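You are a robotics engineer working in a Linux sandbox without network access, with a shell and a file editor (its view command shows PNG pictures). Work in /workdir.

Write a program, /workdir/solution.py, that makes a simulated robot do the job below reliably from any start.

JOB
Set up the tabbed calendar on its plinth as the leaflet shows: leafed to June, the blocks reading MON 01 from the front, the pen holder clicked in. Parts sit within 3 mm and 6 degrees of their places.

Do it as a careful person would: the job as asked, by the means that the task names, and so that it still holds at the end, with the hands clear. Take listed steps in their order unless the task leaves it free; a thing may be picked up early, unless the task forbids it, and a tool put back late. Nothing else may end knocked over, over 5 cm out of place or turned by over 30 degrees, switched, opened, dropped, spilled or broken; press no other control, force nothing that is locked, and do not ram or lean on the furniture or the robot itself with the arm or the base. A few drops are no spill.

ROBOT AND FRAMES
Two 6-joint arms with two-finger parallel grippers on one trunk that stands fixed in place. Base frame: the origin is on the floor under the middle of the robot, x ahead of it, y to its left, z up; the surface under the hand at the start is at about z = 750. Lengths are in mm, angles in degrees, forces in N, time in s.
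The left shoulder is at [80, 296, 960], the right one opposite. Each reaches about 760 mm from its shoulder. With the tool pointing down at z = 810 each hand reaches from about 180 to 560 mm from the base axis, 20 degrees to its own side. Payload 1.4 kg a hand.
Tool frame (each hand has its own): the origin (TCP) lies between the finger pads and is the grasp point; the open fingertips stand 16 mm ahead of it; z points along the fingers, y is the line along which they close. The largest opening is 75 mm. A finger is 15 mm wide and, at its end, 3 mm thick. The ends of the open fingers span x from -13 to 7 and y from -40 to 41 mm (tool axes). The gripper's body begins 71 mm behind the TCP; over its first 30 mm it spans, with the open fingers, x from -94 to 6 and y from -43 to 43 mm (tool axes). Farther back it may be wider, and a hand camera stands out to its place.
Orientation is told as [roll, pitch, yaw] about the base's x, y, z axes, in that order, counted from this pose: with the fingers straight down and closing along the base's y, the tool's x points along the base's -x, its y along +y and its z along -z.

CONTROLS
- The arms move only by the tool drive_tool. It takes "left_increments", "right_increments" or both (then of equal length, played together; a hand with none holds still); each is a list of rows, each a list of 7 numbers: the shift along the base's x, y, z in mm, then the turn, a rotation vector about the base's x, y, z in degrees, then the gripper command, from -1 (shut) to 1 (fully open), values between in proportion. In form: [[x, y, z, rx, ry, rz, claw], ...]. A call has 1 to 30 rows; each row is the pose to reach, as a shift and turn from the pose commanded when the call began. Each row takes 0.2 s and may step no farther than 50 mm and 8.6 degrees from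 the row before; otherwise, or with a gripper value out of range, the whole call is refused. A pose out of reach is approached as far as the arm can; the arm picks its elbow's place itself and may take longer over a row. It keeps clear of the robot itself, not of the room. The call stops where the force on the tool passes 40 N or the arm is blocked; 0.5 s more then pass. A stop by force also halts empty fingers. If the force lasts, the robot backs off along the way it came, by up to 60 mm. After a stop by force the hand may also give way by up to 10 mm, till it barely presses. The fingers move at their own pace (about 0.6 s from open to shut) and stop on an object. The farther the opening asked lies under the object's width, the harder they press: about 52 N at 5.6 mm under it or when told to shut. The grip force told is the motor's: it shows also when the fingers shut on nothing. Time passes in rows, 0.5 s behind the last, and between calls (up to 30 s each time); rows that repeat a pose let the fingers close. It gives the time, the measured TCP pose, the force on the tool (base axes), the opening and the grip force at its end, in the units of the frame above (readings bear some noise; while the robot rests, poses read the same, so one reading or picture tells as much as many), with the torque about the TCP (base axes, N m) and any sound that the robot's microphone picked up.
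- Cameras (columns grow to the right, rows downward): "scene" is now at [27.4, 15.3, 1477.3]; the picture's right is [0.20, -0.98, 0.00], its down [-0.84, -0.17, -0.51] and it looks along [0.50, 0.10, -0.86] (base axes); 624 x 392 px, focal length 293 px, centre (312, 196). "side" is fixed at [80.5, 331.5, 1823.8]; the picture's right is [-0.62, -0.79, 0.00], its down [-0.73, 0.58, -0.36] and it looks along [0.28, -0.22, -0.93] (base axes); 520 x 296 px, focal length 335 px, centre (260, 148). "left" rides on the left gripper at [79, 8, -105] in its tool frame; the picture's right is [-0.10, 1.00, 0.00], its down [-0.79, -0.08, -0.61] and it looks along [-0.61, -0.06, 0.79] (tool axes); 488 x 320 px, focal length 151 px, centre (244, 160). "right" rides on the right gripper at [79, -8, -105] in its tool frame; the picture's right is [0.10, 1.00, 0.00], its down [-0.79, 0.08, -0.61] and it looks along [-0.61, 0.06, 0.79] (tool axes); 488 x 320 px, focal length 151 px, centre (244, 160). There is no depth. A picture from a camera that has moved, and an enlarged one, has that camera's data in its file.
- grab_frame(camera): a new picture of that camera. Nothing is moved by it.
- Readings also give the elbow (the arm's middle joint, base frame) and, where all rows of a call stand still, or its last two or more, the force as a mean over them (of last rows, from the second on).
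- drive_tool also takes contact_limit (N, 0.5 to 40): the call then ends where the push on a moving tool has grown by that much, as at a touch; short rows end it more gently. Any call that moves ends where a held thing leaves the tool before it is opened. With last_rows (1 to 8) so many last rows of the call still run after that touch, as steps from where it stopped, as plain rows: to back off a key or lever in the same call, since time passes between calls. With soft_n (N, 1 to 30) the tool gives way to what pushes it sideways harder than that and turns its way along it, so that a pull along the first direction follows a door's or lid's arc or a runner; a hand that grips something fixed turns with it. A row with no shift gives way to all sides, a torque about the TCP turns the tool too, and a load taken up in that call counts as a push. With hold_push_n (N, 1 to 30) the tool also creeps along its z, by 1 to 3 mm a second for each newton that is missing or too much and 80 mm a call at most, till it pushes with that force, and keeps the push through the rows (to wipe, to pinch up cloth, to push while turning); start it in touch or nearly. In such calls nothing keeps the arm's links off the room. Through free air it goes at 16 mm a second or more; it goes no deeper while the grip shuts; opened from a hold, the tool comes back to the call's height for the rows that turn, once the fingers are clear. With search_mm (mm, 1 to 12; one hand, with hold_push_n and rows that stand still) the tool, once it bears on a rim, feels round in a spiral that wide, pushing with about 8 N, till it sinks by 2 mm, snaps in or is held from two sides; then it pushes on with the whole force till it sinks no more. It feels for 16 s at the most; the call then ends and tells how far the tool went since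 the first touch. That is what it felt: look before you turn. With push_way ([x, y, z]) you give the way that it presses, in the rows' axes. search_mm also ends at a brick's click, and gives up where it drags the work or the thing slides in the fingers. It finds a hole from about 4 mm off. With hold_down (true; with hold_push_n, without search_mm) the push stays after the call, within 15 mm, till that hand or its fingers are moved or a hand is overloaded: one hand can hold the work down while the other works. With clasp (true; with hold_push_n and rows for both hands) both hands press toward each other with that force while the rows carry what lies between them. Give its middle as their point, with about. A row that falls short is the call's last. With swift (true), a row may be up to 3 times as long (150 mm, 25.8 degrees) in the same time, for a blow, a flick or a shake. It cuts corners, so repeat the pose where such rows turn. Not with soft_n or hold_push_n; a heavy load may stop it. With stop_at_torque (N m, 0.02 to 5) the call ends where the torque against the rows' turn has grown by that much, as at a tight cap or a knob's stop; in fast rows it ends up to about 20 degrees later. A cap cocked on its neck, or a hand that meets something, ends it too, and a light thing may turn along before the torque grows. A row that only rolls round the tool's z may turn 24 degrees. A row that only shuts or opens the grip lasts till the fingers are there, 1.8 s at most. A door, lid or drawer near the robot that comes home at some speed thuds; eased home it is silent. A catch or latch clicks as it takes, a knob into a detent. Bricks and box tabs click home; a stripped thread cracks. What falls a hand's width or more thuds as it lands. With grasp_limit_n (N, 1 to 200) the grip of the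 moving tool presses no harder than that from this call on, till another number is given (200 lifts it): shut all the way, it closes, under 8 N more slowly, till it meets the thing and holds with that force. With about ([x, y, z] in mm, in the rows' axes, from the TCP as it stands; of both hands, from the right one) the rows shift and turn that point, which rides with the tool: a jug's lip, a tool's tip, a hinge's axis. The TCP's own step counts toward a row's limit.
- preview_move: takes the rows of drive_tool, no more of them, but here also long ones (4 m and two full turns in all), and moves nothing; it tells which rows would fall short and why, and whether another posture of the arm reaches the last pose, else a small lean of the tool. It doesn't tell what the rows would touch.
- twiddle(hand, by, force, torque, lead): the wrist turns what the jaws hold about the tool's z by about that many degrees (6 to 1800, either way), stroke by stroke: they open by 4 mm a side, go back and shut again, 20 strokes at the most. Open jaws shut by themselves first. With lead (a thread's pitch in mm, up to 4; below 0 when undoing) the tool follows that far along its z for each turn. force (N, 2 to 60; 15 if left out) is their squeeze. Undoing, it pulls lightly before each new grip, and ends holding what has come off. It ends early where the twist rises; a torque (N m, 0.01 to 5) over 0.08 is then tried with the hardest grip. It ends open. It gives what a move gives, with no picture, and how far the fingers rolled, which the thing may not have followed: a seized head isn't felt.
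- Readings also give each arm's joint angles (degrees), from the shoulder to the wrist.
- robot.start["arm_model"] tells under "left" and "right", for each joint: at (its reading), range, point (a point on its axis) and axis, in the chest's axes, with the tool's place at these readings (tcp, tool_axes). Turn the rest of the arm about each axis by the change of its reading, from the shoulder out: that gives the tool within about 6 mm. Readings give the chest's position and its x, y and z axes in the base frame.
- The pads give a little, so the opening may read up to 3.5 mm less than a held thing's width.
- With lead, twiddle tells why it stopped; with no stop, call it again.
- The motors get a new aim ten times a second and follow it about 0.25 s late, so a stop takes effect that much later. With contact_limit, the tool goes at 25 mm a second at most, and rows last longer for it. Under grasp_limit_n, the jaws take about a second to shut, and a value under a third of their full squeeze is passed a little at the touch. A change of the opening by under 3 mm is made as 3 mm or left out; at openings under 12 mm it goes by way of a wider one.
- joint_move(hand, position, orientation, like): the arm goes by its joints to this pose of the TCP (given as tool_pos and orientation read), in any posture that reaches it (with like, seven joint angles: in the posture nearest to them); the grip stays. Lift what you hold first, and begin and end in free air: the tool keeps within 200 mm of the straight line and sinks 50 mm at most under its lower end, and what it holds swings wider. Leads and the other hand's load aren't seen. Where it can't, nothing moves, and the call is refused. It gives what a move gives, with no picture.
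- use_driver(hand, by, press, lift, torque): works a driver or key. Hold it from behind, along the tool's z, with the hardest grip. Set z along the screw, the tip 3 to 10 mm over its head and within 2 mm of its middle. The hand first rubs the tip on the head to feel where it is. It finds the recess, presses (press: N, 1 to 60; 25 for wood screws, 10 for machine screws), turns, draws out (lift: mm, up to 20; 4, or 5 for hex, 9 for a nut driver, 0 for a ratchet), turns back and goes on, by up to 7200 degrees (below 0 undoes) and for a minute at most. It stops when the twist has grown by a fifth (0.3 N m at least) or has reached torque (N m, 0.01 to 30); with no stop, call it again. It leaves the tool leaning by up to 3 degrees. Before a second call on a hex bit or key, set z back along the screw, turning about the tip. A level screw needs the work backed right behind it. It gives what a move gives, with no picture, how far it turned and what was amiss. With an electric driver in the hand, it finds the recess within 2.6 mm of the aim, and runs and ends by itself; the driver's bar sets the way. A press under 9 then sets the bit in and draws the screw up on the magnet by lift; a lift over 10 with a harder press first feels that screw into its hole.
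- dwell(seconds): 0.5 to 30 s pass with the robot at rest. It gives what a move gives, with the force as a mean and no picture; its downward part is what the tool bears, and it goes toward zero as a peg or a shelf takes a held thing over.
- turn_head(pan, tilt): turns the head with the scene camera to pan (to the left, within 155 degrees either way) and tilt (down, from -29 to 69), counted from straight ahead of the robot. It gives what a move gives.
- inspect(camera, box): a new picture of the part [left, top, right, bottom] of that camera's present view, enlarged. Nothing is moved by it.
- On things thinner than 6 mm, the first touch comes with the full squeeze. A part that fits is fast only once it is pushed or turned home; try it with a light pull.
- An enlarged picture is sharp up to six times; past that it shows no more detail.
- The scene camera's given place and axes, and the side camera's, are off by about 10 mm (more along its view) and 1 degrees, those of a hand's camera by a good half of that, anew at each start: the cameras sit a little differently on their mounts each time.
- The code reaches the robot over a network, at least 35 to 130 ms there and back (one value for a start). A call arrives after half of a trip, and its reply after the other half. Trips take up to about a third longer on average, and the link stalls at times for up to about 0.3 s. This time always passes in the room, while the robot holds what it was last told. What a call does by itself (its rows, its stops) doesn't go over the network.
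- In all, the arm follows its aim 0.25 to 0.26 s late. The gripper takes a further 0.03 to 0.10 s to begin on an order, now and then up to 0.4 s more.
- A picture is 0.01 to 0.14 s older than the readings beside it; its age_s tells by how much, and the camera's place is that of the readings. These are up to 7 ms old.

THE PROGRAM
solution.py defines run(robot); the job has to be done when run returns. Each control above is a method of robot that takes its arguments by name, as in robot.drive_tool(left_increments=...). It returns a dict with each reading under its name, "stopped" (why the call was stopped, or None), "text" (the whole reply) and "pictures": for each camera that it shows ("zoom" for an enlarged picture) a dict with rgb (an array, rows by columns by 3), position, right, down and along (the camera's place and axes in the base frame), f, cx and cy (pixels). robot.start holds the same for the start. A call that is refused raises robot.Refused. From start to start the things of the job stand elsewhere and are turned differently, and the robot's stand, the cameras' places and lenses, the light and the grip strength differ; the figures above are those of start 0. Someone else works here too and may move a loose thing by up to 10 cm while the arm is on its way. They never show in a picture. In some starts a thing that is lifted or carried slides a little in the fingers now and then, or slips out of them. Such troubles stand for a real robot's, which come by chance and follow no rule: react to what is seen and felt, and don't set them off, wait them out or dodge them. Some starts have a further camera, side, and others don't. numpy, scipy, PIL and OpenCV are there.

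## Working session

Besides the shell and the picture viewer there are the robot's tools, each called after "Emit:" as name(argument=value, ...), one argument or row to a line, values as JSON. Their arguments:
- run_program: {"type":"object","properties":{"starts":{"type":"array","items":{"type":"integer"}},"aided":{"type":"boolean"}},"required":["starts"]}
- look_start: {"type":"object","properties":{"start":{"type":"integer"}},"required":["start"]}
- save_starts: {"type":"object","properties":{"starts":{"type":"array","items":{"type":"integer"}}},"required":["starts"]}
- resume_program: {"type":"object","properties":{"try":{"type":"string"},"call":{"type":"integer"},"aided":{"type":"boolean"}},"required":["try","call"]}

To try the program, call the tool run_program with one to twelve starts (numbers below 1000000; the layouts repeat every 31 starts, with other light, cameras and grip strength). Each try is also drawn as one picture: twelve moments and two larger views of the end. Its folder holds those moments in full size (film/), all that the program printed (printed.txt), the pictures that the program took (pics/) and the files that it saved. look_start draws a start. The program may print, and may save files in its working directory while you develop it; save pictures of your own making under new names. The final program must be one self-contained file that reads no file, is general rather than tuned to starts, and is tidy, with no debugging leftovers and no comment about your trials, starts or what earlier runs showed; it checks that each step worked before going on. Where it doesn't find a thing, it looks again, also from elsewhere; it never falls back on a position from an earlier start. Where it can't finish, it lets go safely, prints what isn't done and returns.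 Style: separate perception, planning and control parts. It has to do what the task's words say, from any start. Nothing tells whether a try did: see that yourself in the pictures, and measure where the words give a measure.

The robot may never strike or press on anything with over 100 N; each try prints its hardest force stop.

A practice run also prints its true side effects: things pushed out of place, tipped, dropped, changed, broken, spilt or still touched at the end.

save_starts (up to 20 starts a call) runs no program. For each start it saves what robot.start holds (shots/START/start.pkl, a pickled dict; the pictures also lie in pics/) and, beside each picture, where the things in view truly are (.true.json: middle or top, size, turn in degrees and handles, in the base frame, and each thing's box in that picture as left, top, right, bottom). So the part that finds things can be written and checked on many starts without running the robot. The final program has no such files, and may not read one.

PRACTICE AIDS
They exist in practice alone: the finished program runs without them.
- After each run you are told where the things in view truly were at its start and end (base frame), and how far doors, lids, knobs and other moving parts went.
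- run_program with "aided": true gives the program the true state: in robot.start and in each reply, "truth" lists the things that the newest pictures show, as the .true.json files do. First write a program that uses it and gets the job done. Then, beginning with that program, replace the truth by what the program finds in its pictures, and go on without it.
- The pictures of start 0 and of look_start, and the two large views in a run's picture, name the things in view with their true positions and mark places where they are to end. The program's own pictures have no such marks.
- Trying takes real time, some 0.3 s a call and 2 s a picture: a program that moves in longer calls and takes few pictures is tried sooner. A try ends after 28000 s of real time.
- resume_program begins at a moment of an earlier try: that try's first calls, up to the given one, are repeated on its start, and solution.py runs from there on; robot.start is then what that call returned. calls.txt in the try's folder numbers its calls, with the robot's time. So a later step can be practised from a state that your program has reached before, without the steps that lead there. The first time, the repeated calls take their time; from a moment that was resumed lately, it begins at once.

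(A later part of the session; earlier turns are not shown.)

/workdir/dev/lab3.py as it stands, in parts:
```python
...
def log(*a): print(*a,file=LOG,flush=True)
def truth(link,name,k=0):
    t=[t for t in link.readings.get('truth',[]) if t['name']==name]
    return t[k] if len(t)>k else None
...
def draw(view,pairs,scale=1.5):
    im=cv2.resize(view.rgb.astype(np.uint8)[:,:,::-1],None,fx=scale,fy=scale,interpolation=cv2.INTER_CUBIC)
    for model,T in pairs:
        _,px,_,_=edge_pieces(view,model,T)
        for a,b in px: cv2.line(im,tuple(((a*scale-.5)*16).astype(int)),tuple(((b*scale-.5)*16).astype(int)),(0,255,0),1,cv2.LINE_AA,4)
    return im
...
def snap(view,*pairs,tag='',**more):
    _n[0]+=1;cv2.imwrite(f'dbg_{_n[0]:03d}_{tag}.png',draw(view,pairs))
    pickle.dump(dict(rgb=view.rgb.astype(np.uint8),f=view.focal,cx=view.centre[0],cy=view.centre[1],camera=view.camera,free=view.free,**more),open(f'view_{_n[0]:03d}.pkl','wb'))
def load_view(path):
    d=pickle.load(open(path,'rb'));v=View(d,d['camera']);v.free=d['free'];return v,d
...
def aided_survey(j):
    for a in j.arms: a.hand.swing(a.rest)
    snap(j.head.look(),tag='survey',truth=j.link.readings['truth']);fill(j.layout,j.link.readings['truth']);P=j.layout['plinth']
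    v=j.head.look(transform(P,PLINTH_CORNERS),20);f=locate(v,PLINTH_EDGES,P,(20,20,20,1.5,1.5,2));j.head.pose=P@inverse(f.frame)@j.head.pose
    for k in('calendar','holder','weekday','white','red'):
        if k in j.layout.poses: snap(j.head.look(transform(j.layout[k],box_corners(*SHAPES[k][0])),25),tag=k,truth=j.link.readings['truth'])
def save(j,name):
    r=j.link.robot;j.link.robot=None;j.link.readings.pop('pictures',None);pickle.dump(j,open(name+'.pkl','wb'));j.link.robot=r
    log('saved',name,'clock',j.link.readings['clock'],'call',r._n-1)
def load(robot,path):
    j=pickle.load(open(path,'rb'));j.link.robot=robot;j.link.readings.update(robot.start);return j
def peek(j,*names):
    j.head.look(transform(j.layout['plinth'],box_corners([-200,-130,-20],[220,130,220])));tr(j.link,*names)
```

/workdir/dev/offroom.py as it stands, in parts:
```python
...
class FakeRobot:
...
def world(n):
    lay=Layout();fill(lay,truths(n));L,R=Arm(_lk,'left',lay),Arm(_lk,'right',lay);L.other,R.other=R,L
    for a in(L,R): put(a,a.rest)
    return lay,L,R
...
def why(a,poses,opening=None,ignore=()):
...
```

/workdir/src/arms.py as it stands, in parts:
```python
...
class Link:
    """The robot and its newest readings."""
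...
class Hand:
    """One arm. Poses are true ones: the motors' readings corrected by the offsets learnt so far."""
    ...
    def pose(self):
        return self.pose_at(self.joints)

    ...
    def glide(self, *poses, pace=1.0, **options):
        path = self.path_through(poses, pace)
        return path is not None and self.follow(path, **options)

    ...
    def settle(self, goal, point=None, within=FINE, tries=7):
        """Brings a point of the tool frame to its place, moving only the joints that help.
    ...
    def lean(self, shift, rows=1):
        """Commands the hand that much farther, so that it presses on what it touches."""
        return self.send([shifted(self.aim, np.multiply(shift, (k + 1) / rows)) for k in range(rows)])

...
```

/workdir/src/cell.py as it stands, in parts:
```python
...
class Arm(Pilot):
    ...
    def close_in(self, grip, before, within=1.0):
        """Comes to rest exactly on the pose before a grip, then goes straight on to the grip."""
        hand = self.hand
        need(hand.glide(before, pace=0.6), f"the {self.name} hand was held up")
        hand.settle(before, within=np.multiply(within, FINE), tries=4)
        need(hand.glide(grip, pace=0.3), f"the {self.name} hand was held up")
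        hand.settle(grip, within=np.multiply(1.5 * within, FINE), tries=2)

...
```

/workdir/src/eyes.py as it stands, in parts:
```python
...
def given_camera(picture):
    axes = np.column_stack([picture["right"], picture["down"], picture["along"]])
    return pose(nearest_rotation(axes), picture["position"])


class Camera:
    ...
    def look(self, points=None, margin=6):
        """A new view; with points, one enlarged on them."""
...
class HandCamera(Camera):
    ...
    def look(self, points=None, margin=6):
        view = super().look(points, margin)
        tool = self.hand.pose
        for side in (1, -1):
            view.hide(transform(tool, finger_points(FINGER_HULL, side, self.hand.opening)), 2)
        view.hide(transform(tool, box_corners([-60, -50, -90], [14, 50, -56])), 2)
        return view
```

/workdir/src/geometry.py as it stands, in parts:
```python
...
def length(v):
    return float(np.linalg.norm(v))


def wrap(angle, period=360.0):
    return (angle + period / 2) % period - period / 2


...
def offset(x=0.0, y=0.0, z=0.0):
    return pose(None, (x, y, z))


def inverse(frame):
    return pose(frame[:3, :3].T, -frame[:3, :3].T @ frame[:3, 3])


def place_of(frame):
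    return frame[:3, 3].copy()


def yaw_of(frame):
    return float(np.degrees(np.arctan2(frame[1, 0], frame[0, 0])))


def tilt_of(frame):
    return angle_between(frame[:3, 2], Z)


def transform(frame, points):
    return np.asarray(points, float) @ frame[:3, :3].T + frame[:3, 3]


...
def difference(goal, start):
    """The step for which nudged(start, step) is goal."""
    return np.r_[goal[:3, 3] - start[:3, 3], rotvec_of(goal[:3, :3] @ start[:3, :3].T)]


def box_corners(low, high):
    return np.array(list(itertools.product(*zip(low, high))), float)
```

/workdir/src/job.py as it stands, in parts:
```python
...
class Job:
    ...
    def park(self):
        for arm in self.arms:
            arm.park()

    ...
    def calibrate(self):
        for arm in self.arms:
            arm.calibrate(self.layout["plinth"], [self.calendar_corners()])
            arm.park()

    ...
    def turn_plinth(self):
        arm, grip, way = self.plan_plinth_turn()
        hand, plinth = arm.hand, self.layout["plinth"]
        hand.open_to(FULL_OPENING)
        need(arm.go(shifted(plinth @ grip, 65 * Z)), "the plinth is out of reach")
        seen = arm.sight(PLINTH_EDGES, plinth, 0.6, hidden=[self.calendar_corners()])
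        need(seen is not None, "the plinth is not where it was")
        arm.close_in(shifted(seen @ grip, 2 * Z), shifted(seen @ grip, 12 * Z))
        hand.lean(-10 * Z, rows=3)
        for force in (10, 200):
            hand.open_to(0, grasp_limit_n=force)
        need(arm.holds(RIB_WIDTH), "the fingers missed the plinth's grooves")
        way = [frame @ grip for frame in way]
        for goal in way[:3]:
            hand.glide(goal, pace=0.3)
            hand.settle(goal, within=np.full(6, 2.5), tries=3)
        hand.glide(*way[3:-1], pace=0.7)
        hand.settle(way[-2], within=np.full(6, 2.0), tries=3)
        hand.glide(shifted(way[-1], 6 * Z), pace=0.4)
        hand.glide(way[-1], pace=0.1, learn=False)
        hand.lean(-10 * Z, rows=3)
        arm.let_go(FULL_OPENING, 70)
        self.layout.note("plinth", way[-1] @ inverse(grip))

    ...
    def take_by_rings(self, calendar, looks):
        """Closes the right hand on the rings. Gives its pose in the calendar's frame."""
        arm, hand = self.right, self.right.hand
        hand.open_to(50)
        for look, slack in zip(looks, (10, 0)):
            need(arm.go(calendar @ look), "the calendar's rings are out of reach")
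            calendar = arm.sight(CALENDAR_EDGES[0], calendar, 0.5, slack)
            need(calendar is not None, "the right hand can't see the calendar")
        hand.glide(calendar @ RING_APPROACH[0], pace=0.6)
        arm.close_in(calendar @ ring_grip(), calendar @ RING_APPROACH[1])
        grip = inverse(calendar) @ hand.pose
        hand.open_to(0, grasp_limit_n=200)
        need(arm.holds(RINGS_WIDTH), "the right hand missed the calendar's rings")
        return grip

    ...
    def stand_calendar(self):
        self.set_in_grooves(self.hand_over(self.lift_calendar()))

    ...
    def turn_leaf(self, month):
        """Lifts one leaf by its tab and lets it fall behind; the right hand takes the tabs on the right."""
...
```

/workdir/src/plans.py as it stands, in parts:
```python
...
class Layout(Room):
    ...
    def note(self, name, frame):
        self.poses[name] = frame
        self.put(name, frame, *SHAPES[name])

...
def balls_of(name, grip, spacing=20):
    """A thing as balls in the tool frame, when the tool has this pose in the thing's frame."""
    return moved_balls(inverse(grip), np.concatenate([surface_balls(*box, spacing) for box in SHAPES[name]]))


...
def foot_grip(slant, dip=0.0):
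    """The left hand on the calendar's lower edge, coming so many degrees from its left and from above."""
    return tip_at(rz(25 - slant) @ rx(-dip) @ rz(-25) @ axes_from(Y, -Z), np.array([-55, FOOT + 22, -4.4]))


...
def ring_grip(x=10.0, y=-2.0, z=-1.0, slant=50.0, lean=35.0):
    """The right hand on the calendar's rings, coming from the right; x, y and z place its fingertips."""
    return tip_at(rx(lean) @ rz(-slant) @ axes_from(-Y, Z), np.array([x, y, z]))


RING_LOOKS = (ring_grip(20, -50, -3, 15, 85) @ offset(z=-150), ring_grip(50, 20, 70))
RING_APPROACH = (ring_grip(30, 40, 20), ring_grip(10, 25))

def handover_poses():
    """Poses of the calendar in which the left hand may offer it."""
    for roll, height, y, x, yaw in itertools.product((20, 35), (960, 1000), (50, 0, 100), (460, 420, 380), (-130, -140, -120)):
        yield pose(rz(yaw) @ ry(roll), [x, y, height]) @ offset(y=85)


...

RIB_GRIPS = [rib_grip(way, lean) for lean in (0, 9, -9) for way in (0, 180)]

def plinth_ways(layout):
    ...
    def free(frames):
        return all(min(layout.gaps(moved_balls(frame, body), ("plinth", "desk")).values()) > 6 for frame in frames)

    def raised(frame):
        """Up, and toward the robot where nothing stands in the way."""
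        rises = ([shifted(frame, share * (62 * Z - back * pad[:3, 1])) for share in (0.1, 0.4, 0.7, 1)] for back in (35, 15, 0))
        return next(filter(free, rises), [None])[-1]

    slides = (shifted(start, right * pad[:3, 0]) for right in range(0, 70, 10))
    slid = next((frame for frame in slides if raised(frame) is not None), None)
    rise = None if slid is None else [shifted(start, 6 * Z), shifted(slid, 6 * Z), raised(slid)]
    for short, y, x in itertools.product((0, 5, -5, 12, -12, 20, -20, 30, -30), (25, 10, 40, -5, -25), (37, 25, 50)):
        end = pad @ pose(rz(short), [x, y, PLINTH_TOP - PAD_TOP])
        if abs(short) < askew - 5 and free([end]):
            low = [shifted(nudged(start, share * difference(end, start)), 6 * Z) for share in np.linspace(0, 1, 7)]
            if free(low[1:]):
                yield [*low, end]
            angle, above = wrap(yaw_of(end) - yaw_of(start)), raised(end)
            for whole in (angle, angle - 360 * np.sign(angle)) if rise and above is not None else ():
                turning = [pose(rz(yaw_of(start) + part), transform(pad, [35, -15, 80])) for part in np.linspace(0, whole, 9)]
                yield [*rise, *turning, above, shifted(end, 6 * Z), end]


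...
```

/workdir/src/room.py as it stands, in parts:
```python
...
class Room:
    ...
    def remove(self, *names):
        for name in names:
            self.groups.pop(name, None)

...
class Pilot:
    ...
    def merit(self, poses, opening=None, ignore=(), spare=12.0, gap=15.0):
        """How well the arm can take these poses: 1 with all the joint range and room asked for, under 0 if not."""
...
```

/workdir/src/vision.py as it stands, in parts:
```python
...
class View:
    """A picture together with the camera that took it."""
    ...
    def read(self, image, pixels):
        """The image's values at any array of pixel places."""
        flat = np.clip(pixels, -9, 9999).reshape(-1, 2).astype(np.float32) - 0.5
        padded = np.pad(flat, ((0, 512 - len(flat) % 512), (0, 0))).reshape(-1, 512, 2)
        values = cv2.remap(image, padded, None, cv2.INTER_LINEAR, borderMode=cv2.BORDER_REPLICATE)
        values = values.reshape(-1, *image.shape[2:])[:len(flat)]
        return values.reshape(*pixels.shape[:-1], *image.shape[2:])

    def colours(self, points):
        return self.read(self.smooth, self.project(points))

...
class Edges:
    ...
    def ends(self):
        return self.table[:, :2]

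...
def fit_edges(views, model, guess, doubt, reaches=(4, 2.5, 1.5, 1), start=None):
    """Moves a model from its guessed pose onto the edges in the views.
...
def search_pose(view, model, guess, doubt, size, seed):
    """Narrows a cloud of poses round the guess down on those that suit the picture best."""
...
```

```bash
cd /workdir && python3 - <<'E'
p='src/plans.py';s=open(p).read()
s=s.replace('''    for short, y, x in itertools.product((0, 5, -5, 12, -12, 20, -20, 30, -30), (25, 10, 40, -5, -25), (37, 25, 50)):
        end = pad @ pose(rz(short), [x, y, PLINTH_TOP - PAD_TOP])
        if abs(short) < askew - 5 and free([end]):
''','''    for short, y, x, sign in itertools.product((0, 5, 20, 45, 80), (25, 5, -15, -40), (37, 15, 60), (1, -1)):
        end = pad @ pose(rz(sign * short), [x, y, PLINTH_TOP - PAD_TOP])
        if short < askew - 4 and free([end]):
''')
s=s.replace("for lean in (0, 9, -9) for way","for lean in (0, 9, -9, 16, -16) for way")
s=s.replace("transform(pad, [35, -15, 80])","transform(pad, [35, min(y - 25, -15), 80])")
open(p,'w').write(s)
E
./py /tmp/t4.py | grep -E "FAIL|\) [lr]|^(2|12|15) [lr]|16/"
```

```text
2 r0/15(37,25|0) leaf [1.0, 1.0] 0.1s
12 r0/15(37,25|20) l0/8(37,25|0) leaf [0.5, 1.0] 0.9s
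15 r0/8(37,25|0) leaf [1.0, 1.0] 0.1s
17 pad[433.   3.] (33,25|169) r0/15(37,25|20) r0/8(37,25|0) leaf [1.0, 1.0] 1.0s
19 pad[488.  59.] (29,11|-10) FAIL leaf [1.0, 1.0] 0.5s
15 pad[488. -17.] (3,11|-13) r16/8(37,25|0) leaf [1.0, 1.0] 0.1s
0 pad[381.  85.] (38,35|-14) l0/8(37,25|0) leaf [0.8, 1.0] 0.1s
7 pad[488.  81.] (21,23|185) FAIL leaf [-9.0, -9.0] 1.2s
7 pad[381.  47.] (12,18|-14) l0/8(37,25|0) leaf [np.float64(0.6), 0.9] 0.1s
14 pad[433.  17.] (15,12|-12) r9/8(37,25|0) leaf [1.0, 1.0] 0.1s
7 pad[488. 109.] (-2,14|11) l16/8(37,25|0) leaf [1.0, 1.0] 0.1s
17 pad[433. 111.] (-10,12|174) r16/15(37,-15|80) l0/15(37,25|0) leaf [1.0, 1.0] 0.8s
12 pad[433.   9.] (-0,13|184) r0/15(37,25|20) r9/8(37,25|0) leaf [1.0, 1.0] 1.4s
10 pad[433. 138.] (4,26|-15) l0/8(37,25|0) leaf [1.0, 1.0] 0.1s
6 pad[488. 142.] (10,30|15) l9/8(37,25|0) leaf [1.0, 1.0] 0.1s
1 pad[433.  98.] (22,33|11) l0/8(37,25|0) leaf [1.0, 1.0] 0.1s
13 pad[488. -50.] (-13,34|-20) FAIL leaf [1.0, -9.0] 0.5s
7 pad[488. 116.] (33,17|180) FAIL leaf [-9.0, -9.0] 1.3s
8 pad[433.  38.] (15,11|190) r9/15(60,25|20) r9/8(37,25|0) leaf [1.0, 1.0] 1.3s
18 pad[488. -50.] (-18,31|-19) FAIL leaf [1.0, -9.0] 0.4s
12 pad[381.  18.] (-6,16|16) l0/8(37,25|0) leaf [np.float64(0.6), 0.7] 0.1s
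4 pad[488.  -6.] (11,30|171) r9/15(37,-15|20) r9/8(37,25|0) leaf [1.0, 1.0] 1.6s
1 pad[433.   6.] (36,19|-16) r9/8(37,25|0) leaf [1.0, 1.0] 0.1s
1 pad[433.  69.] (33,11|188) r0/15(37,-40|20) l0/8(37,25|0) leaf [1.0, 1.0] 1.2s
11 pad[488.  33.] (-17,26|188) l9/15(37,-40|-20) l16/8(15,5|0) leaf [1.0, 1.0] 2.4s
10 pad[381.  92.] (-18,20|191) r9/15(37,-15|45) l0/8(37,25|0) leaf [0.9, 1.0] 1.2s
8 pad[433.  48.] (-6,32|13) l9/8(37,25|0) leaf [1.0, 1.0] 0.1s
12 pad[488.  52.] (-11,32|13) l16/8(37,5|0) leaf [1.0, 1.0] 0.2s
5 pad[488.  85.] (30,16|17) l16/8(15,25|0) leaf [1.0, 1.0] 0.1s
11 pad[381.  85.] (33,24|185) r0/15(37,-15|45) l0/8(37,25|0) leaf [0.8, 1.0] 1.6s
14 pad[433. -13.] (37,24|11) r0/8(37,25|0) leaf [1.0, 1.0] 0.1s
8 pad[381. 106.] (-11,27|13) l0/8(37,25|0) leaf [1.0, 1.0] 0.1s
11 pad[381.  66.] (8,29|11) l0/8(37,25|0) leaf [0.7, 1.0] 0.1s
6 pad[381.  27.] (2,32|11) l0/8(37,25|0) leaf [0.6, 0.8] 0.1s
4 pad[433. 135.] (-18,12|11) l0/8(37,25|0) leaf [1.0, 1.0] 0.1s
4 pad[488.  78.] (-3,28|180) l9/15(37,-15|-45) l9/8(15,5|0) leaf [1.0, 1.0] 2.5s
0 pad[433.  52.] (-10,30|187) r9/15(37,5|20) l9/8(37,25|0) leaf [1.0, 1.0] 1.0s
19 pad[433. 151.] (7,30|-18) l0/8(37,25|0) leaf [1.0, 1.0] 0.1s
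8 pad[433.  82.] (1,18|190) r9/15(37,-40|45) l0/8(37,25|0) leaf [1.0, 1.0] 2.5s
13 pad[488. 108.] (-17,28|180) l0/15(37,-40|-20) l16/8(37,25|0) leaf [1.0, 1.0] 2.1s
6 pad[488. 112.] (-0,20|12) l16/8(37,25|0) leaf [1.0, 1.0] 0.1s
8 pad[433. -30.] (29,13|178) r0/15(37,25|5) leaf [np.float64(0.4), 1.0] 1.5s
7 pad[488. 116.] (37,34|-14) FAIL leaf [1.0, -9.0] 0.4s
```

```bash
cd /workdir && python3 - <<'E'
p='src/job.py';s=open(p).read()
a=s.index('        way = [frame @ grip for frame in way]');b=s.index('        hand.lean(-10 * Z, rows=3)\n        arm.let_go')
s=s[:a]+'''        way = [frame @ grip for frame in way]
        for goals, pace in ((way[:1], 0.3), (way[1:2], 0.3), (way[2:3], 0.3), (way[3:-2], 0.7), (way[-2:-1], 0.4)):
            hand.glide(*goals, pace=pace)
            hand.settle(goals[-1], within=np.full(6, 2.5), tries=3)
        hand.glide(way[-1], pace=0.1, learn=False)
'''+s[b:]
open(p,'w').write(s)
p='dev/lab3.py';s=open(p).read()
s=s.replace('''    for k in('calendar','holder',''','''    for x in (-280,0,290): snap(j.head.look(transform(j.layout['pad'],box_corners([x-190,-215,0],[x+190,215,40])),0),tag='tile',truth=j.link.readings['truth'])
    for k in('calendar','holder',''')
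open(p,'w').write(s)
E
cat > solution.py <<'E'
import sys; sys.path.insert(0,'/workdir/dev')
from lab3 import *
def run(robot):
    j=Job(robot)
    try:
        aided_survey(j);j.calibrate();save(j,'calibrated')
        while abs(wrap(yaw_of(j.layout['plinth'])+90))>8:
            j.turn_plinth();j.park();peek(j,'plinth');log(place_of(j.layout['plinth']),yaw_of(j.layout['plinth']));t=truth(j.link,'calendar plinth');j.layout.note('plinth',pose(rz(t['yaw']),np.array(t['centre'])+[0,0,9]));save(j,'turned')
        j.stand_calendar();peek(j,'tabbed cal');save(j,'stood')
        for m in range(5):
            j.turn_leaf(m);peek(j,'tabbed cal')
        j.park();save(j,'leafed');snap(j.head.look(transform(j.layout['calendar'],TENT_CORNERS),10),tag='leafed')
    except Trouble as e:
        print('TROUBLE',e);log(traceback.format_exc())
E
cat > /tmp/m.py <<'E'
from offroom import *
ims=[]
for n in range(20):
    s=FakeRobot(n).start;p=s['pictures']['scene'];v=View(p,given_camera(p));lay,_,_=world(n)
    g=np.stack(np.meshgrid(np.arange(-520,560,2.4),np.arange(260,-240,-2.4),[5]),-1)[:,:,0]
    im=v.colours(transform(lay['pad'],g)).astype(np.uint8)[:,:,::-1].copy();cv2.putText(im,str(n),(4,16),0,.6,(0,255,255),2);ims.append(im)
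cv2.imwrite('/tmp/a.png',np.vstack([np.hstack(ims[k:k+4]) for k in range(0,20,4)]))
E
./py /tmp/m.py
```

```text
(no output)
```

View /tmp/a.png

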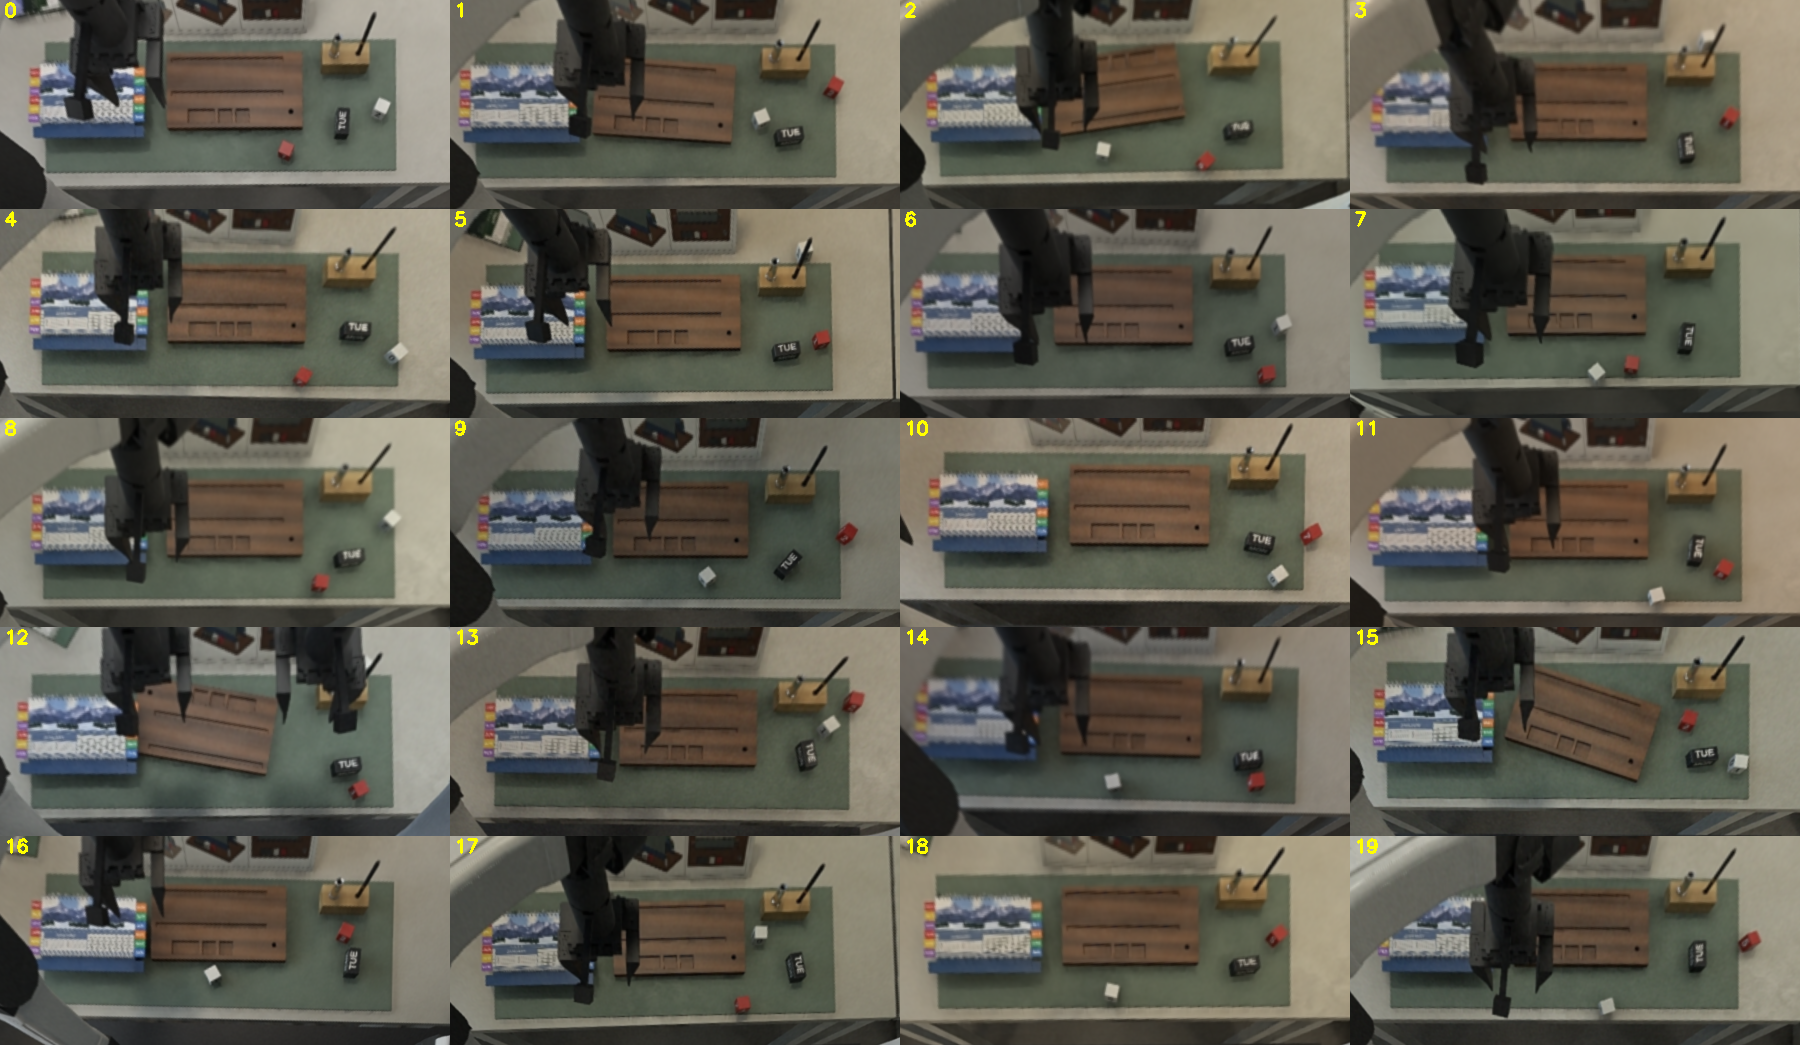

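Emit:
run_program(
  starts=[12,3],
  aided=true,
)

```text
start 12: the program ran to its end; ended at 79 s after 52 calls; force stops 0; side effects: set plinth is still touched; picture: runs/027_start12/film.png
truly, at the start (base frame, mm): calendar plinth middle [409.0, 61.0, 764.0], turned 80.0 degrees; date cube middle [542.0, -315.0, 769.0], turned 128.0 degrees; tabbed calendar middle [377.0, 339.0, 794.0], turned -91.0 degrees; weekday block middle [306.0, -270.0, 770.0], turned -83.0 degrees; date cube middle [252.0, -299.0, 770.0], turned -155.0 degrees; desk pen middle [475.0, -292.0, 827.0], turned -90.0 degrees; pen holder middle [476.0, -234.0, 807.0], turned -91.0 degrees; desk pad middle [379.0, 39.0, 752.0], turned -91.0 degrees; tabbed january leaf middle [386.0, 337.0, 798.0], turned to -0.0 degrees (shut 0.0, open 329.0); tabbed march leaf middle [386.0, 337.0, 798.0], turned to -0.0 degrees (shut 0.0, open 329.0); tabbed may leaf middle [386.0, 337.0, 797.0], turned to -0.0 degrees (shut 0.0, open 329.0); back board middle [366.0, 339.0, 792.0], turned to -0.0 degrees (shut 0.0, open 28.0); tabbed july leaf middle [387.0, 337.0, 797.0], turned to -0.0 degrees (shut 0.0, open 329.0); tabbed september leaf middle [387.0, 337.0, 796.0], turned to -0.0 degrees (shut 0.0, open 329.0); tabbed november leaf middle [387.0, 337.0, 796.0], turned to -0.0 degrees (shut 0.0, open 329.0); drilled block middle [476.0, -262.0, 772.0], turned -91.0 degrees
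truly, at the end (base frame, mm): calendar plinth middle [409.0, 61.0, 764.0], turned 80.0 degrees; date cube middle [542.0, -315.0, 769.0], turned 128.0 degrees; tabbed calendar middle [377.0, 339.0, 794.0], turned -91.0 degrees; weekday block middle [306.0, -270.0, 770.0], turned -83.0 degrees; date cube middle [252.0, -299.0, 770.0], turned -155.0 degrees; desk pen middle [475.0, -292.0, 827.0], turned -90.0 degrees; pen holder middle [476.0, -234.0, 807.0], turned -91.0 degrees; desk pad middle [379.0, 39.0, 752.0], turned -91.0 degrees; tabbed november leaf middle [387.0, 337.0, 796.0], turned to -0.0 degrees (shut 0.0, open 329.0); tabbed september leaf middle [387.0, 337.0, 796.0], turned to -0.0 degrees (shut 0.0, open 329.0); tabbed july leaf middle [387.0, 337.0, 797.0], turned to -0.0 degrees (shut 0.0, open 329.0); tabbed may leaf middle [386.0, 337.0, 797.0], turned to -0.0 degrees (shut 0.0, open 329.0); tabbed march leaf middle [386.0, 337.0, 798.0], turned to -0.0 degrees (shut 0.0, open 329.0); tabbed january leaf middle [386.0, 337.0, 798.0], turned to -0.0 degrees (shut 0.0, open 329.0); memo block middle [407.0, 339.0, 773.0], turned -91.0 degrees; back board middle [366.0, 339.0, 792.0], turned to -0.0 degrees (shut 0.0, open 28.0)
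truly, parts that move: tabbed january leaf turns from 0 (shut) to 329 (open) degrees: -0 at the start, -0 to -0 on the way, -0 at the end; tabbed march leaf turns from 0 (shut) to 329 (open) degrees: -0 at the start, -0 to -0 on the way, -0 at the end; tabbed may leaf turns from 0 (shut) to 329 (open) degrees: -0 at the start, -0 to -0 on the way, -0 at the end; back board turns from 0 (shut) to 28 (open) degrees: -0 at the start, -0 to -0 on the way, -0 at the end; tabbed july leaf turns from 0 (shut) to 329 (open) degrees: -0 at the start, -0 to -0 on the way, -0 at the end; tabbed september leaf turns from 0 (shut) to 329 (open) degrees: -0 at the start, -0 to -0 on the way, -0 at the end; tabbed november leaf turns from 0 (shut) to 329 (open) degrees: -0 at the start, -0 to -0 on the way, -0 at the end; tabbed february leaf turns from 0 (shut) to 329 (open) degrees: -0 at the start, -0 to -0 on the way, -0 at the end
TROUBLE the fingers missed the plinth's grooves

start 3: the program ran to its end; ended at 92 s after 63 calls; force stops 0; side effects: set calendar is still touched; set calendar stand is still touched; set calendar january is still touched; set calendar february is still touched; set calendar march is still touched; set calendar april is still touched; picture: runs/027_start3/film.png
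truly, at the start (base frame, mm): calendar plinth middle [510.0, 42.0, 764.0], turned -90.0 degrees; date cube middle [654.0, -266.0, 768.0], turned 10.0 degrees; tabbed calendar middle [480.0, 379.0, 794.0], turned -90.0 degrees; weekday block middle [396.0, -213.0, 770.0], turned -174.0 degrees; date cube middle [467.0, -317.0, 770.0], turned -122.0 degrees; desk pen middle [579.0, -251.0, 827.0], turned -90.0 degrees; pen holder middle [580.0, -193.0, 807.0], turned -90.0 degrees; desk pad middle [482.0, 79.0, 752.0], turned -90.0 degrees; back board middle [468.0, 379.0, 792.0], turned to -0.0 degrees (shut 0.0, open 28.0); pen middle [450.0, -655.0, 755.0], turned 5.0 degrees; pen middle [490.0, -610.0, 755.0], turned -10.0 degrees; tabbed january leaf middle [488.0, 377.0, 798.0], turned to -0.0 degrees (shut 0.0, open 329.0); tabbed march leaf middle [489.0, 377.0, 798.0], turned to -0.0 degrees (shut 0.0, open 329.0); tabbed may leaf middle [489.0, 377.0, 797.0], turned to -0.0 degrees (shut 0.0, open 329.0); tabbed july leaf middle [489.0, 377.0, 797.0], turned to -0.0 degrees (shut 0.0, open 329.0); tabbed september leaf middle [490.0, 377.0, 796.0], turned to -0.0 degrees (shut 0.0, open 329.0)
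truly, at the end (base frame, mm): calendar plinth middle [510.0, 42.0, 764.0], turned -90.0 degrees; date cube middle [654.0, -266.0, 768.0], turned 10.0 degrees; tabbed calendar middle [466.0, 47.0, 955.0], turned -132.0 degrees; weekday block middle [396.0, -213.0, 770.0], turned -174.0 degrees; date cube middle [467.0, -317.0, 770.0], turned -122.0 degrees; desk pen middle [579.0, -251.0, 827.0], turned -90.0 degrees; pen holder middle [580.0, -193.0, 807.0], turned -90.0 degrees; tabbed november leaf middle [472.0, 38.0, 956.0], turned to -0.0 degrees (shut 0.0, open 329.0); tabbed september leaf middle [472.0, 38.0, 956.0], turned to -0.0 degrees (shut 0.0, open 329.0); tabbed july leaf middle [471.0, 38.0, 957.0], turned to -0.0 degrees (shut 0.0, open 329.0); tabbed may leaf middle [471.0, 38.0, 957.0], turned to -0.0 degrees (shut 0.0, open 329.0); tabbed december leaf middle [474.0, 41.0, 957.0], turned to -0.0 degrees (shut 0.0, open 329.0); tabbed march leaf middle [470.0, 39.0, 958.0], turned to -0.0 degrees (shut 0.0, open 329.0); tabbed october leaf middle [474.0, 41.0, 958.0], turned to -0.0 degrees (shut 0.0, open 329.0); tabbed january leaf middle [470.0, 39.0, 958.0], turned to -0.0 degrees (shut 0.0, open 329.0); tabbed august leaf middle [474.0, 41.0, 958.0], turned to -0.0 degrees (shut 0.0, open 329.0)
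truly, parts that move: back board turns from 0 (shut) to 28 (open) degrees: -0 at the start, -0 to -0 on the way, -0 at the end; tabbed january leaf turns from 0 (shut) to 329 (open) degrees: -0 at the start, -0 to -0 on the way, -0 at the end; tabbed march leaf turns from 0 (shut) to 329 (open) degrees: -0 at the start, -0 to -0 on the way, -0 at the end; tabbed may leaf turns from 0 (shut) to 329 (open) degrees: -0 at the start, -0 to -0 on the way, -0 at the end; tabbed july leaf turns from 0 (shut) to 329 (open) degrees: -0 at the start, -0 to -0 on the way, -0 at the end; tabbed september leaf turns from 0 (shut) to 329 (open) degrees: -0 at the start, -0 to -0 on the way, -0 at the end; tabbed february leaf turns from 0 (shut) to 329 (open) degrees: -0 at the start, -0 to -0 on the way, -0 at the end; tabbed april leaf turns from 0 (shut) to 329 (open) degrees: -0 at the start, -0 to -0 on the way, -0 at the end
TROUBLE the right hand missed the calendar's rings
```

```bash
cd /workdir && tail -22 runs/027_start12/log.txt | head -14; tail -6 runs/027_start12/calls.txt | cut -c1-400; echo; grep -v "^  File\|^    " runs/027_start3/log.txt | tail -12;  tail -5 runs/027_start3/calls.txt | cut -c1-400; ls runs/027_start3 runs/027_start3/film | head -60
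```

```text
 [14] calibrate 0.76 178 [-0.5  0.2 -2.4  0.3  0.6  0. ] sp [0.1 0.2 0.2]
 [15] calibrate 0.82 195 [ 0.5 -0.3  3.3 -0.2  0.3 -0.5] sp [0.2 0.2 0.2]
 [16] calibrate 0.85 216 [ 1.3  2.   0.9 -0.   0.2  0.1] sp [0.2 0.2 0.2]
 [17] measure_mount 1.0 39 [ 1.6 -4.3 -3.3 -0.1  0.3  0.2] sp [0.3 0.9 0.4]
 [18] calibrate 0.82 142 [ 4.5 10.2  4.2  1.4 -1.5 -0.6] sp [0.1 0.2 0.2]
 [19] calibrate 0.83 153 [-1.8  0.9  3.6  0.3 -0.1 -0.3] sp [0.1 0.2 0.2]
 [20] calibrate 0.73 143 [ 0.4 -1.6 -4.8 -0.4  0.1 -0.2] sp [0.1 0.2 0.1]
 [21] calibrate 0.77 155 [ 0.5  1.4  5.9 -0.1  0.4  0.2] sp [0.4 0.2 0.4]
 [22] calibrate 0.75 153 [1.9 1.5 2.2 0.  0.1 0.1] sp [0.2 0.2 0.4]
saved calibrated clock 53.6 call 37
 [23] turn_plinth 0.81 129 [-0.3  1.3  0.7 -0.1  0.2  0.2] sp [0.1 0.2 0.2]
Traceback (most recent call last):
  File "solution.py", line 8, in run
    j.turn_plinth();j.park();peek(j,'plinth');log(place_of(j.layout['plinth']),yaw_of(j.layout['plinth']));t=truth(j.link,'calendar plinth');j.layout.note('plinth',pose(rz(t['yaw']),np.array(t['centre'])+[0,0,9]));save(j,'turned')
47 70.5 s drive_tool
48 71.3 s drive_tool
49 72.1 s drive_tool
50 73.2 s drive_tool
51 78.6 s drive_tool
52 79.4 s drive_tool

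 [20] calibrate 0.66 187 [ 2.7 -3.3 -3.1 -0.1 -0.1 -0.2] sp [0.2 0.1 0.1]
 [21] calibrate 0.78 173 [-1.2  1.4  3.8 -0.1  0.3 -0. ] sp [0.4 0.2 0.3]
 [22] calibrate 0.6 161 [ 1.4 -2.5 -1.1  0.  -0.1 -0.4] sp [0.2 0.1 0.1]
 [23] calibrate 0.68 188 [ 0.9 -2.8 -3.8 -0.1  0.2 -0.3] sp [0.1 0.2 0.1]
saved calibrated clock 56.8 call 38
 [24] lift_calendar 0.93 107 [-0.9 -2.4 -0.6 -0.   0.4 -0.5] sp [0.2 0.2 0.3]
 [25] lift_calendar 0.82 94 [-1.8  6.4 -0.5  0.1  1.1  0.6] sp [0.7 0.4 0.3]
 [26] take_by_rings 0.7 85 [ 0.2 -4.5 -3.8  0.5  0.4 -1.2] sp [0.2 0.3 0.6]
 [27] take_by_rings 0.6 51 [ 2.4  9.7 -7.2  2.1  1.5 -0.1] sp [0.3 0.7 0.3]
Traceback (most recent call last):
cell.Trouble: the right hand missed the calendar's rings

59 88.0 s drive_tool
60 88.9 s drive_tool
61 89.7 s drive_tool
62 91.0 s drive_tool
63 92.0 s drive_tool
runs/027_start3:
calibrated.pkl
calls.txt
dbg_001_survey.png
dbg_002_aided_survey.png
dbg_003_tile.png
dbg_004_tile.png
dbg_005_tile.png
dbg_006_calendar.png
dbg_007_holder.png
dbg_008_weekday.png
dbg_009_white.png
dbg_010_red.png
dbg_011_measure_mount.png
dbg_012_calibrate.png
dbg_013_calibrate.png
dbg_014_calibrate.png
dbg_015_calibrate.png
dbg_016_calibrate.png
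dbg_017_measure_mount.png
dbg_018_calibrate.png
dbg_019_calibrate.png
dbg_020_calibrate.png
dbg_021_calibrate.png
dbg_022_calibrate.png
dbg_023_calibrate.png
dbg_024_lift_calendar.png
dbg_025_lift_calendar.png
dbg_026_take_by_rings.png
dbg_027_take_by_rings.png
film
film.png
log.txt
pics
printed.txt
solution.py
view_001.pkl
view_002.pkl
view_003.pkl
view_004.pkl
view_005.pkl
view_006.pkl
view_007.pkl
view_008.pkl
view_009.pkl
view_010.pkl
view_011.pkl
view_012.pkl
view_013.pkl
view_014.pkl
view_015.pkl
view_016.pkl
view_017.pkl
view_018.pkl
view_019.pkl
view_020.pkl
view_021.pkl
view_022.pkl
view_023.pkl
view_024.pkl
```

```bash
cd /workdir && cat >> dev/lab3.py <<'E'
if '/runs/' in os.getcwd():
    TRACE=open('trace.txt','a');_call=Link.call
    def call(s,control,**a):
        r=_call(s,control,**a)
        if control not in('inspect','grab_frame'):
            h='left' if 'left_increments' in a else 'right';R=s.readings;f=sys._getframe(1);names=[]
            while f and len(names)<6:
                if f.f_code.co_name not in('send','follow','run','<module>'): names.append(f.f_code.co_name)
                if f.f_code.co_name=='run': break
                f=f.f_back
            print(s.robot._n-1,R['clock'],h[0],len(a.get(h+'_increments',[])),'/'.join(names[:3][::-1]),R[h+'_tool_pos'],R[h+'_orientation'],'w',R[h+'_gripper_width'],R[h+'_grip_force'],'F',R[h+'_force'],r.get('stopped') or '',*[f'{k}:{r[k]}' for k in r if any(w in k for w in('sound','search','heard','felt'))],file=TRACE,flush=True)
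        return r
    Link.call=call
    _settle=Hand.settle
    def settle(s,goal,point=None,*a,**k):
        r=_settle(s,goal,point,*a,**k);c=offset(*(FINGERTIP if point is None else point));print('   settled',r,difference(goal@c,s.pose@c),file=TRACE,flush=True);return r
    Hand.settle=settle
def autopsy(j,e):
    print('TROUBLE',e);log(*[l for l in traceback.format_exc().split('\n') if 'File' in l or 'rror' in l or 'Trouble' in l],sep='\n')
    for a in j.arms: snap(a.camera.look(),tag='end_'+a.name);log(a.name,a.hand.opening)
    save(j,'failed')
E
./dbg 027_start3 2 1 dbg_025 dbg_026 dbg_027 film/$(ls runs/027_start3/film | tail -1 | cut -c1-6); ls runs/027_start3/film; ls runs/027_start3/pics | tail -3
```

```text
dbg_025_lift_calendar.png dbg_026_take_by_rings.png dbg_027_take_by_rings.png film/11_92s.png
00_0s.png
01_4s.png
02_16s.png
03_23s.png
04_32s.png
05_45s.png
06_52s.png
07_64s.png
08_71s.png
09_77s.png
10_89s.png
11_92s.png
064_zoom.png
067_zoom.json
067_zoom.png
```

View /tmp/a.png

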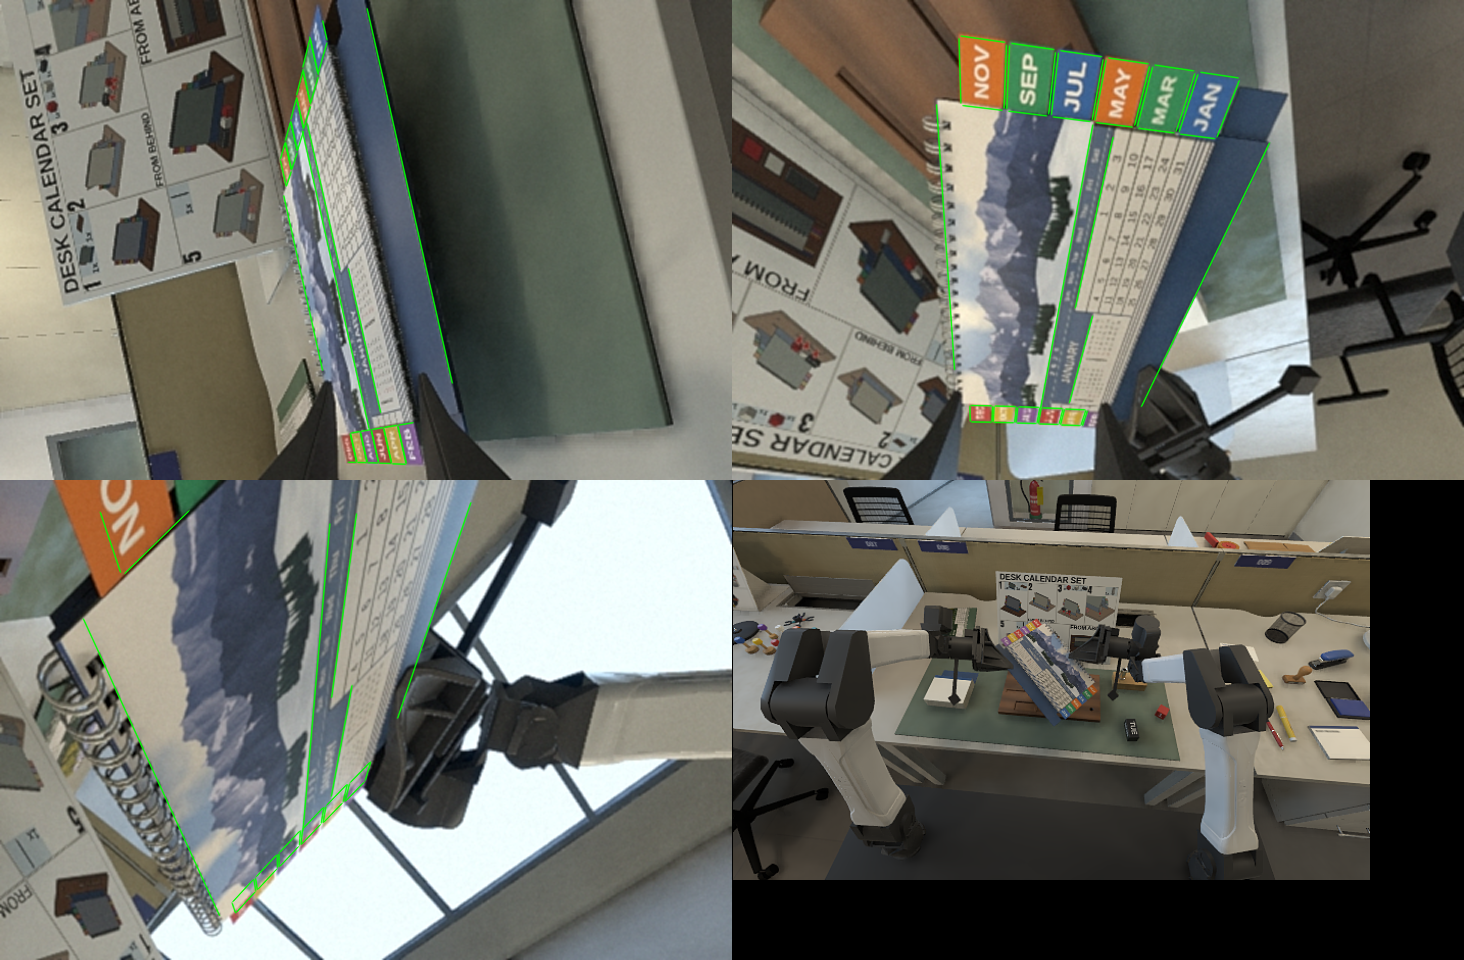

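```bash
cd /workdir && cat > /tmp/t6.py <<'E'
from lab3 import *
import vision
v,d=load_view('runs/027_start3/view_027.pkl');M=CALENDAR_EDGES[0];g=d['guess'];print(d['doubt'],place_of(inverse(g)@v.camera))
f=fit_edges([v],M,g,d['doubt']);print('direct',f.support,f.count,difference(f.frame,g));ims=[draw(v,[(M,g)],1),draw(v,[(M,f.frame)],1)]
best=None
for seed in range(8):
    s=search_pose(v,M,g,d['doubt'],length(M.ends.std((0,1))),seed);f=fit_edges([v],M,g,d['doubt'],start=s);print(seed,round(f.support,2),f.count,difference(f.frame,g))
    if best is None or f.count>best.count: best=f
ims.append(draw(v,[(M,best.frame)],1));cv2.imwrite('/tmp/a.png',np.hstack(ims))
E
./py /tmp/t6.py
```

```text
[4.3 4.3 4.2 1.  1.1 1. ] [203.9  33.1  73. ]
direct 0.38248035424539445 32 [ 0.7  1.3 -0.8 -0.   0.3 -0.5]
0 0.6 51 [ 2.4  9.7 -7.2  2.1  1.5 -0.1]
1 0.59 50 [ 2.4  9.7 -7.2  2.1  1.5 -0.1]
2 0.59 50 [ 2.4  9.7 -7.2  2.1  1.5 -0.1]
3 0.6 51 [ 2.4  9.8 -7.2  2.1  1.5 -0.1]
4 0.6 51 [ 2.3  9.7 -7.3  2.1  1.5 -0. ]
5 0.59 50 [ 2.4  9.7 -7.2  2.1  1.5 -0.1]
6 0.59 50 [ 2.4  9.7 -7.2  2.1  1.5 -0.1]
7 0.59 50 [ 2.4  9.7 -7.2  2.1  1.5 -0.1]
```

View /tmp/a.png

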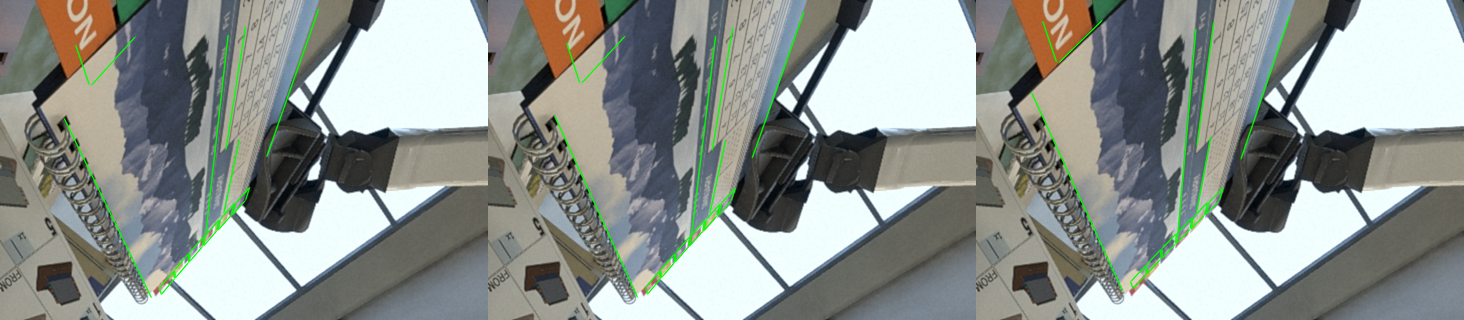

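```bash
cd /workdir && python3 - <<'E'
p='src/plans.py';s=open(p).read()
s=s.replace("ring_grip(50, 20, 70))","ring_grip(125, -60, 85))").replace("RING_APPROACH = (ring_grip(30, 40, 20), ring_grip(10, 25))","RING_APPROACH = (ring_grip(50, 35, 60), ring_grip(30, 40, 20), ring_grip(10, 25))")
open(p,'w').write(s)
p='src/job.py';s=open(p).read()
s=s.replace("zip(looks, (10, 0))","zip(looks, (10, 4))").replace('''        hand.glide(calendar @ RING_APPROACH[0], pace=0.6)
        arm.close_in(calendar @ ring_grip(), calendar @ RING_APPROACH[1])''','''        hand.glide(*[calendar @ at for at in RING_APPROACH[:-1]], pace=0.6)
        arm.close_in(calendar @ ring_grip(), calendar @ RING_APPROACH[-1])''')
open(p,'w').write(s)
E
cat > /tmp/t2.py <<'E'
from offroom import *
lay,L,R=world(1);lay.remove('calendar')
for slant in (24,32,40,48):
    foot=foot_grip(slant);L.load=balls_of('calendar',foot)
    offers = (each for each in handover_poses() if R.merit([each @ at for at in (*RING_LOOKS, *RING_APPROACH, ring_grip())], 50, ("other arm",), spare=8) >= 1)
    o=L.best(offers,lambda each:[each@foot],spare=8,opening=4)
    print(slant,place_of(o@offset(y=-85)),yaw_of(o),tilt_of(o),L.merit([o@foot],4,spare=8),why(R,[o@at for at in (*RING_LOOKS, *RING_APPROACH, ring_grip())],50,('other arm',)))
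E
./py /tmp/t2.py
cat > solution.py <<'E'
import sys; sys.path.insert(0,'/workdir/dev')
from lab3 import *
def run(robot):
    j=load(robot,'/workdir/runs/027_start12/calibrated.pkl')
    try:
        while abs(wrap(yaw_of(j.layout['plinth'])+90))>8:
            j.turn_plinth();j.park();peek(j,'plinth');log(place_of(j.layout['plinth']),yaw_of(j.layout['plinth']));t=truth(j.link,'calendar plinth');j.layout.note('plinth',pose(rz(t['yaw']),np.array(t['centre'])+[0,0,9]));save(j,'turned')
    except Trouble as e: autopsy(j,e)
E
```

```text
24 [460.  50. 960.] -130.0 19.999999999999993 1.0 upper arm:155/J4:20 robot:133/J5:14 pen:86/J5:12 pen:75/J5:14 pen:74/J5:17 pen:77/J5:20
32 [460.  50. 960.] -130.0 19.999999999999993 1.0 upper arm:155/J4:20 robot:133/J5:14 pen:86/J5:12 pen:75/J5:14 pen:74/J5:17 pen:77/J5:20
40 [460.  50. 960.] -130.0 19.999999999999993 1.0 upper arm:155/J4:20 robot:133/J5:14 pen:86/J5:12 pen:75/J5:14 pen:74/J5:17 pen:77/J5:20
48 [460.  50. 960.] -130.0 19.999999999999993 1.0 upper arm:155/J4:20 robot:133/J5:14 pen:86/J5:12 pen:75/J5:14 pen:74/J5:17 pen:77/J5:20
```

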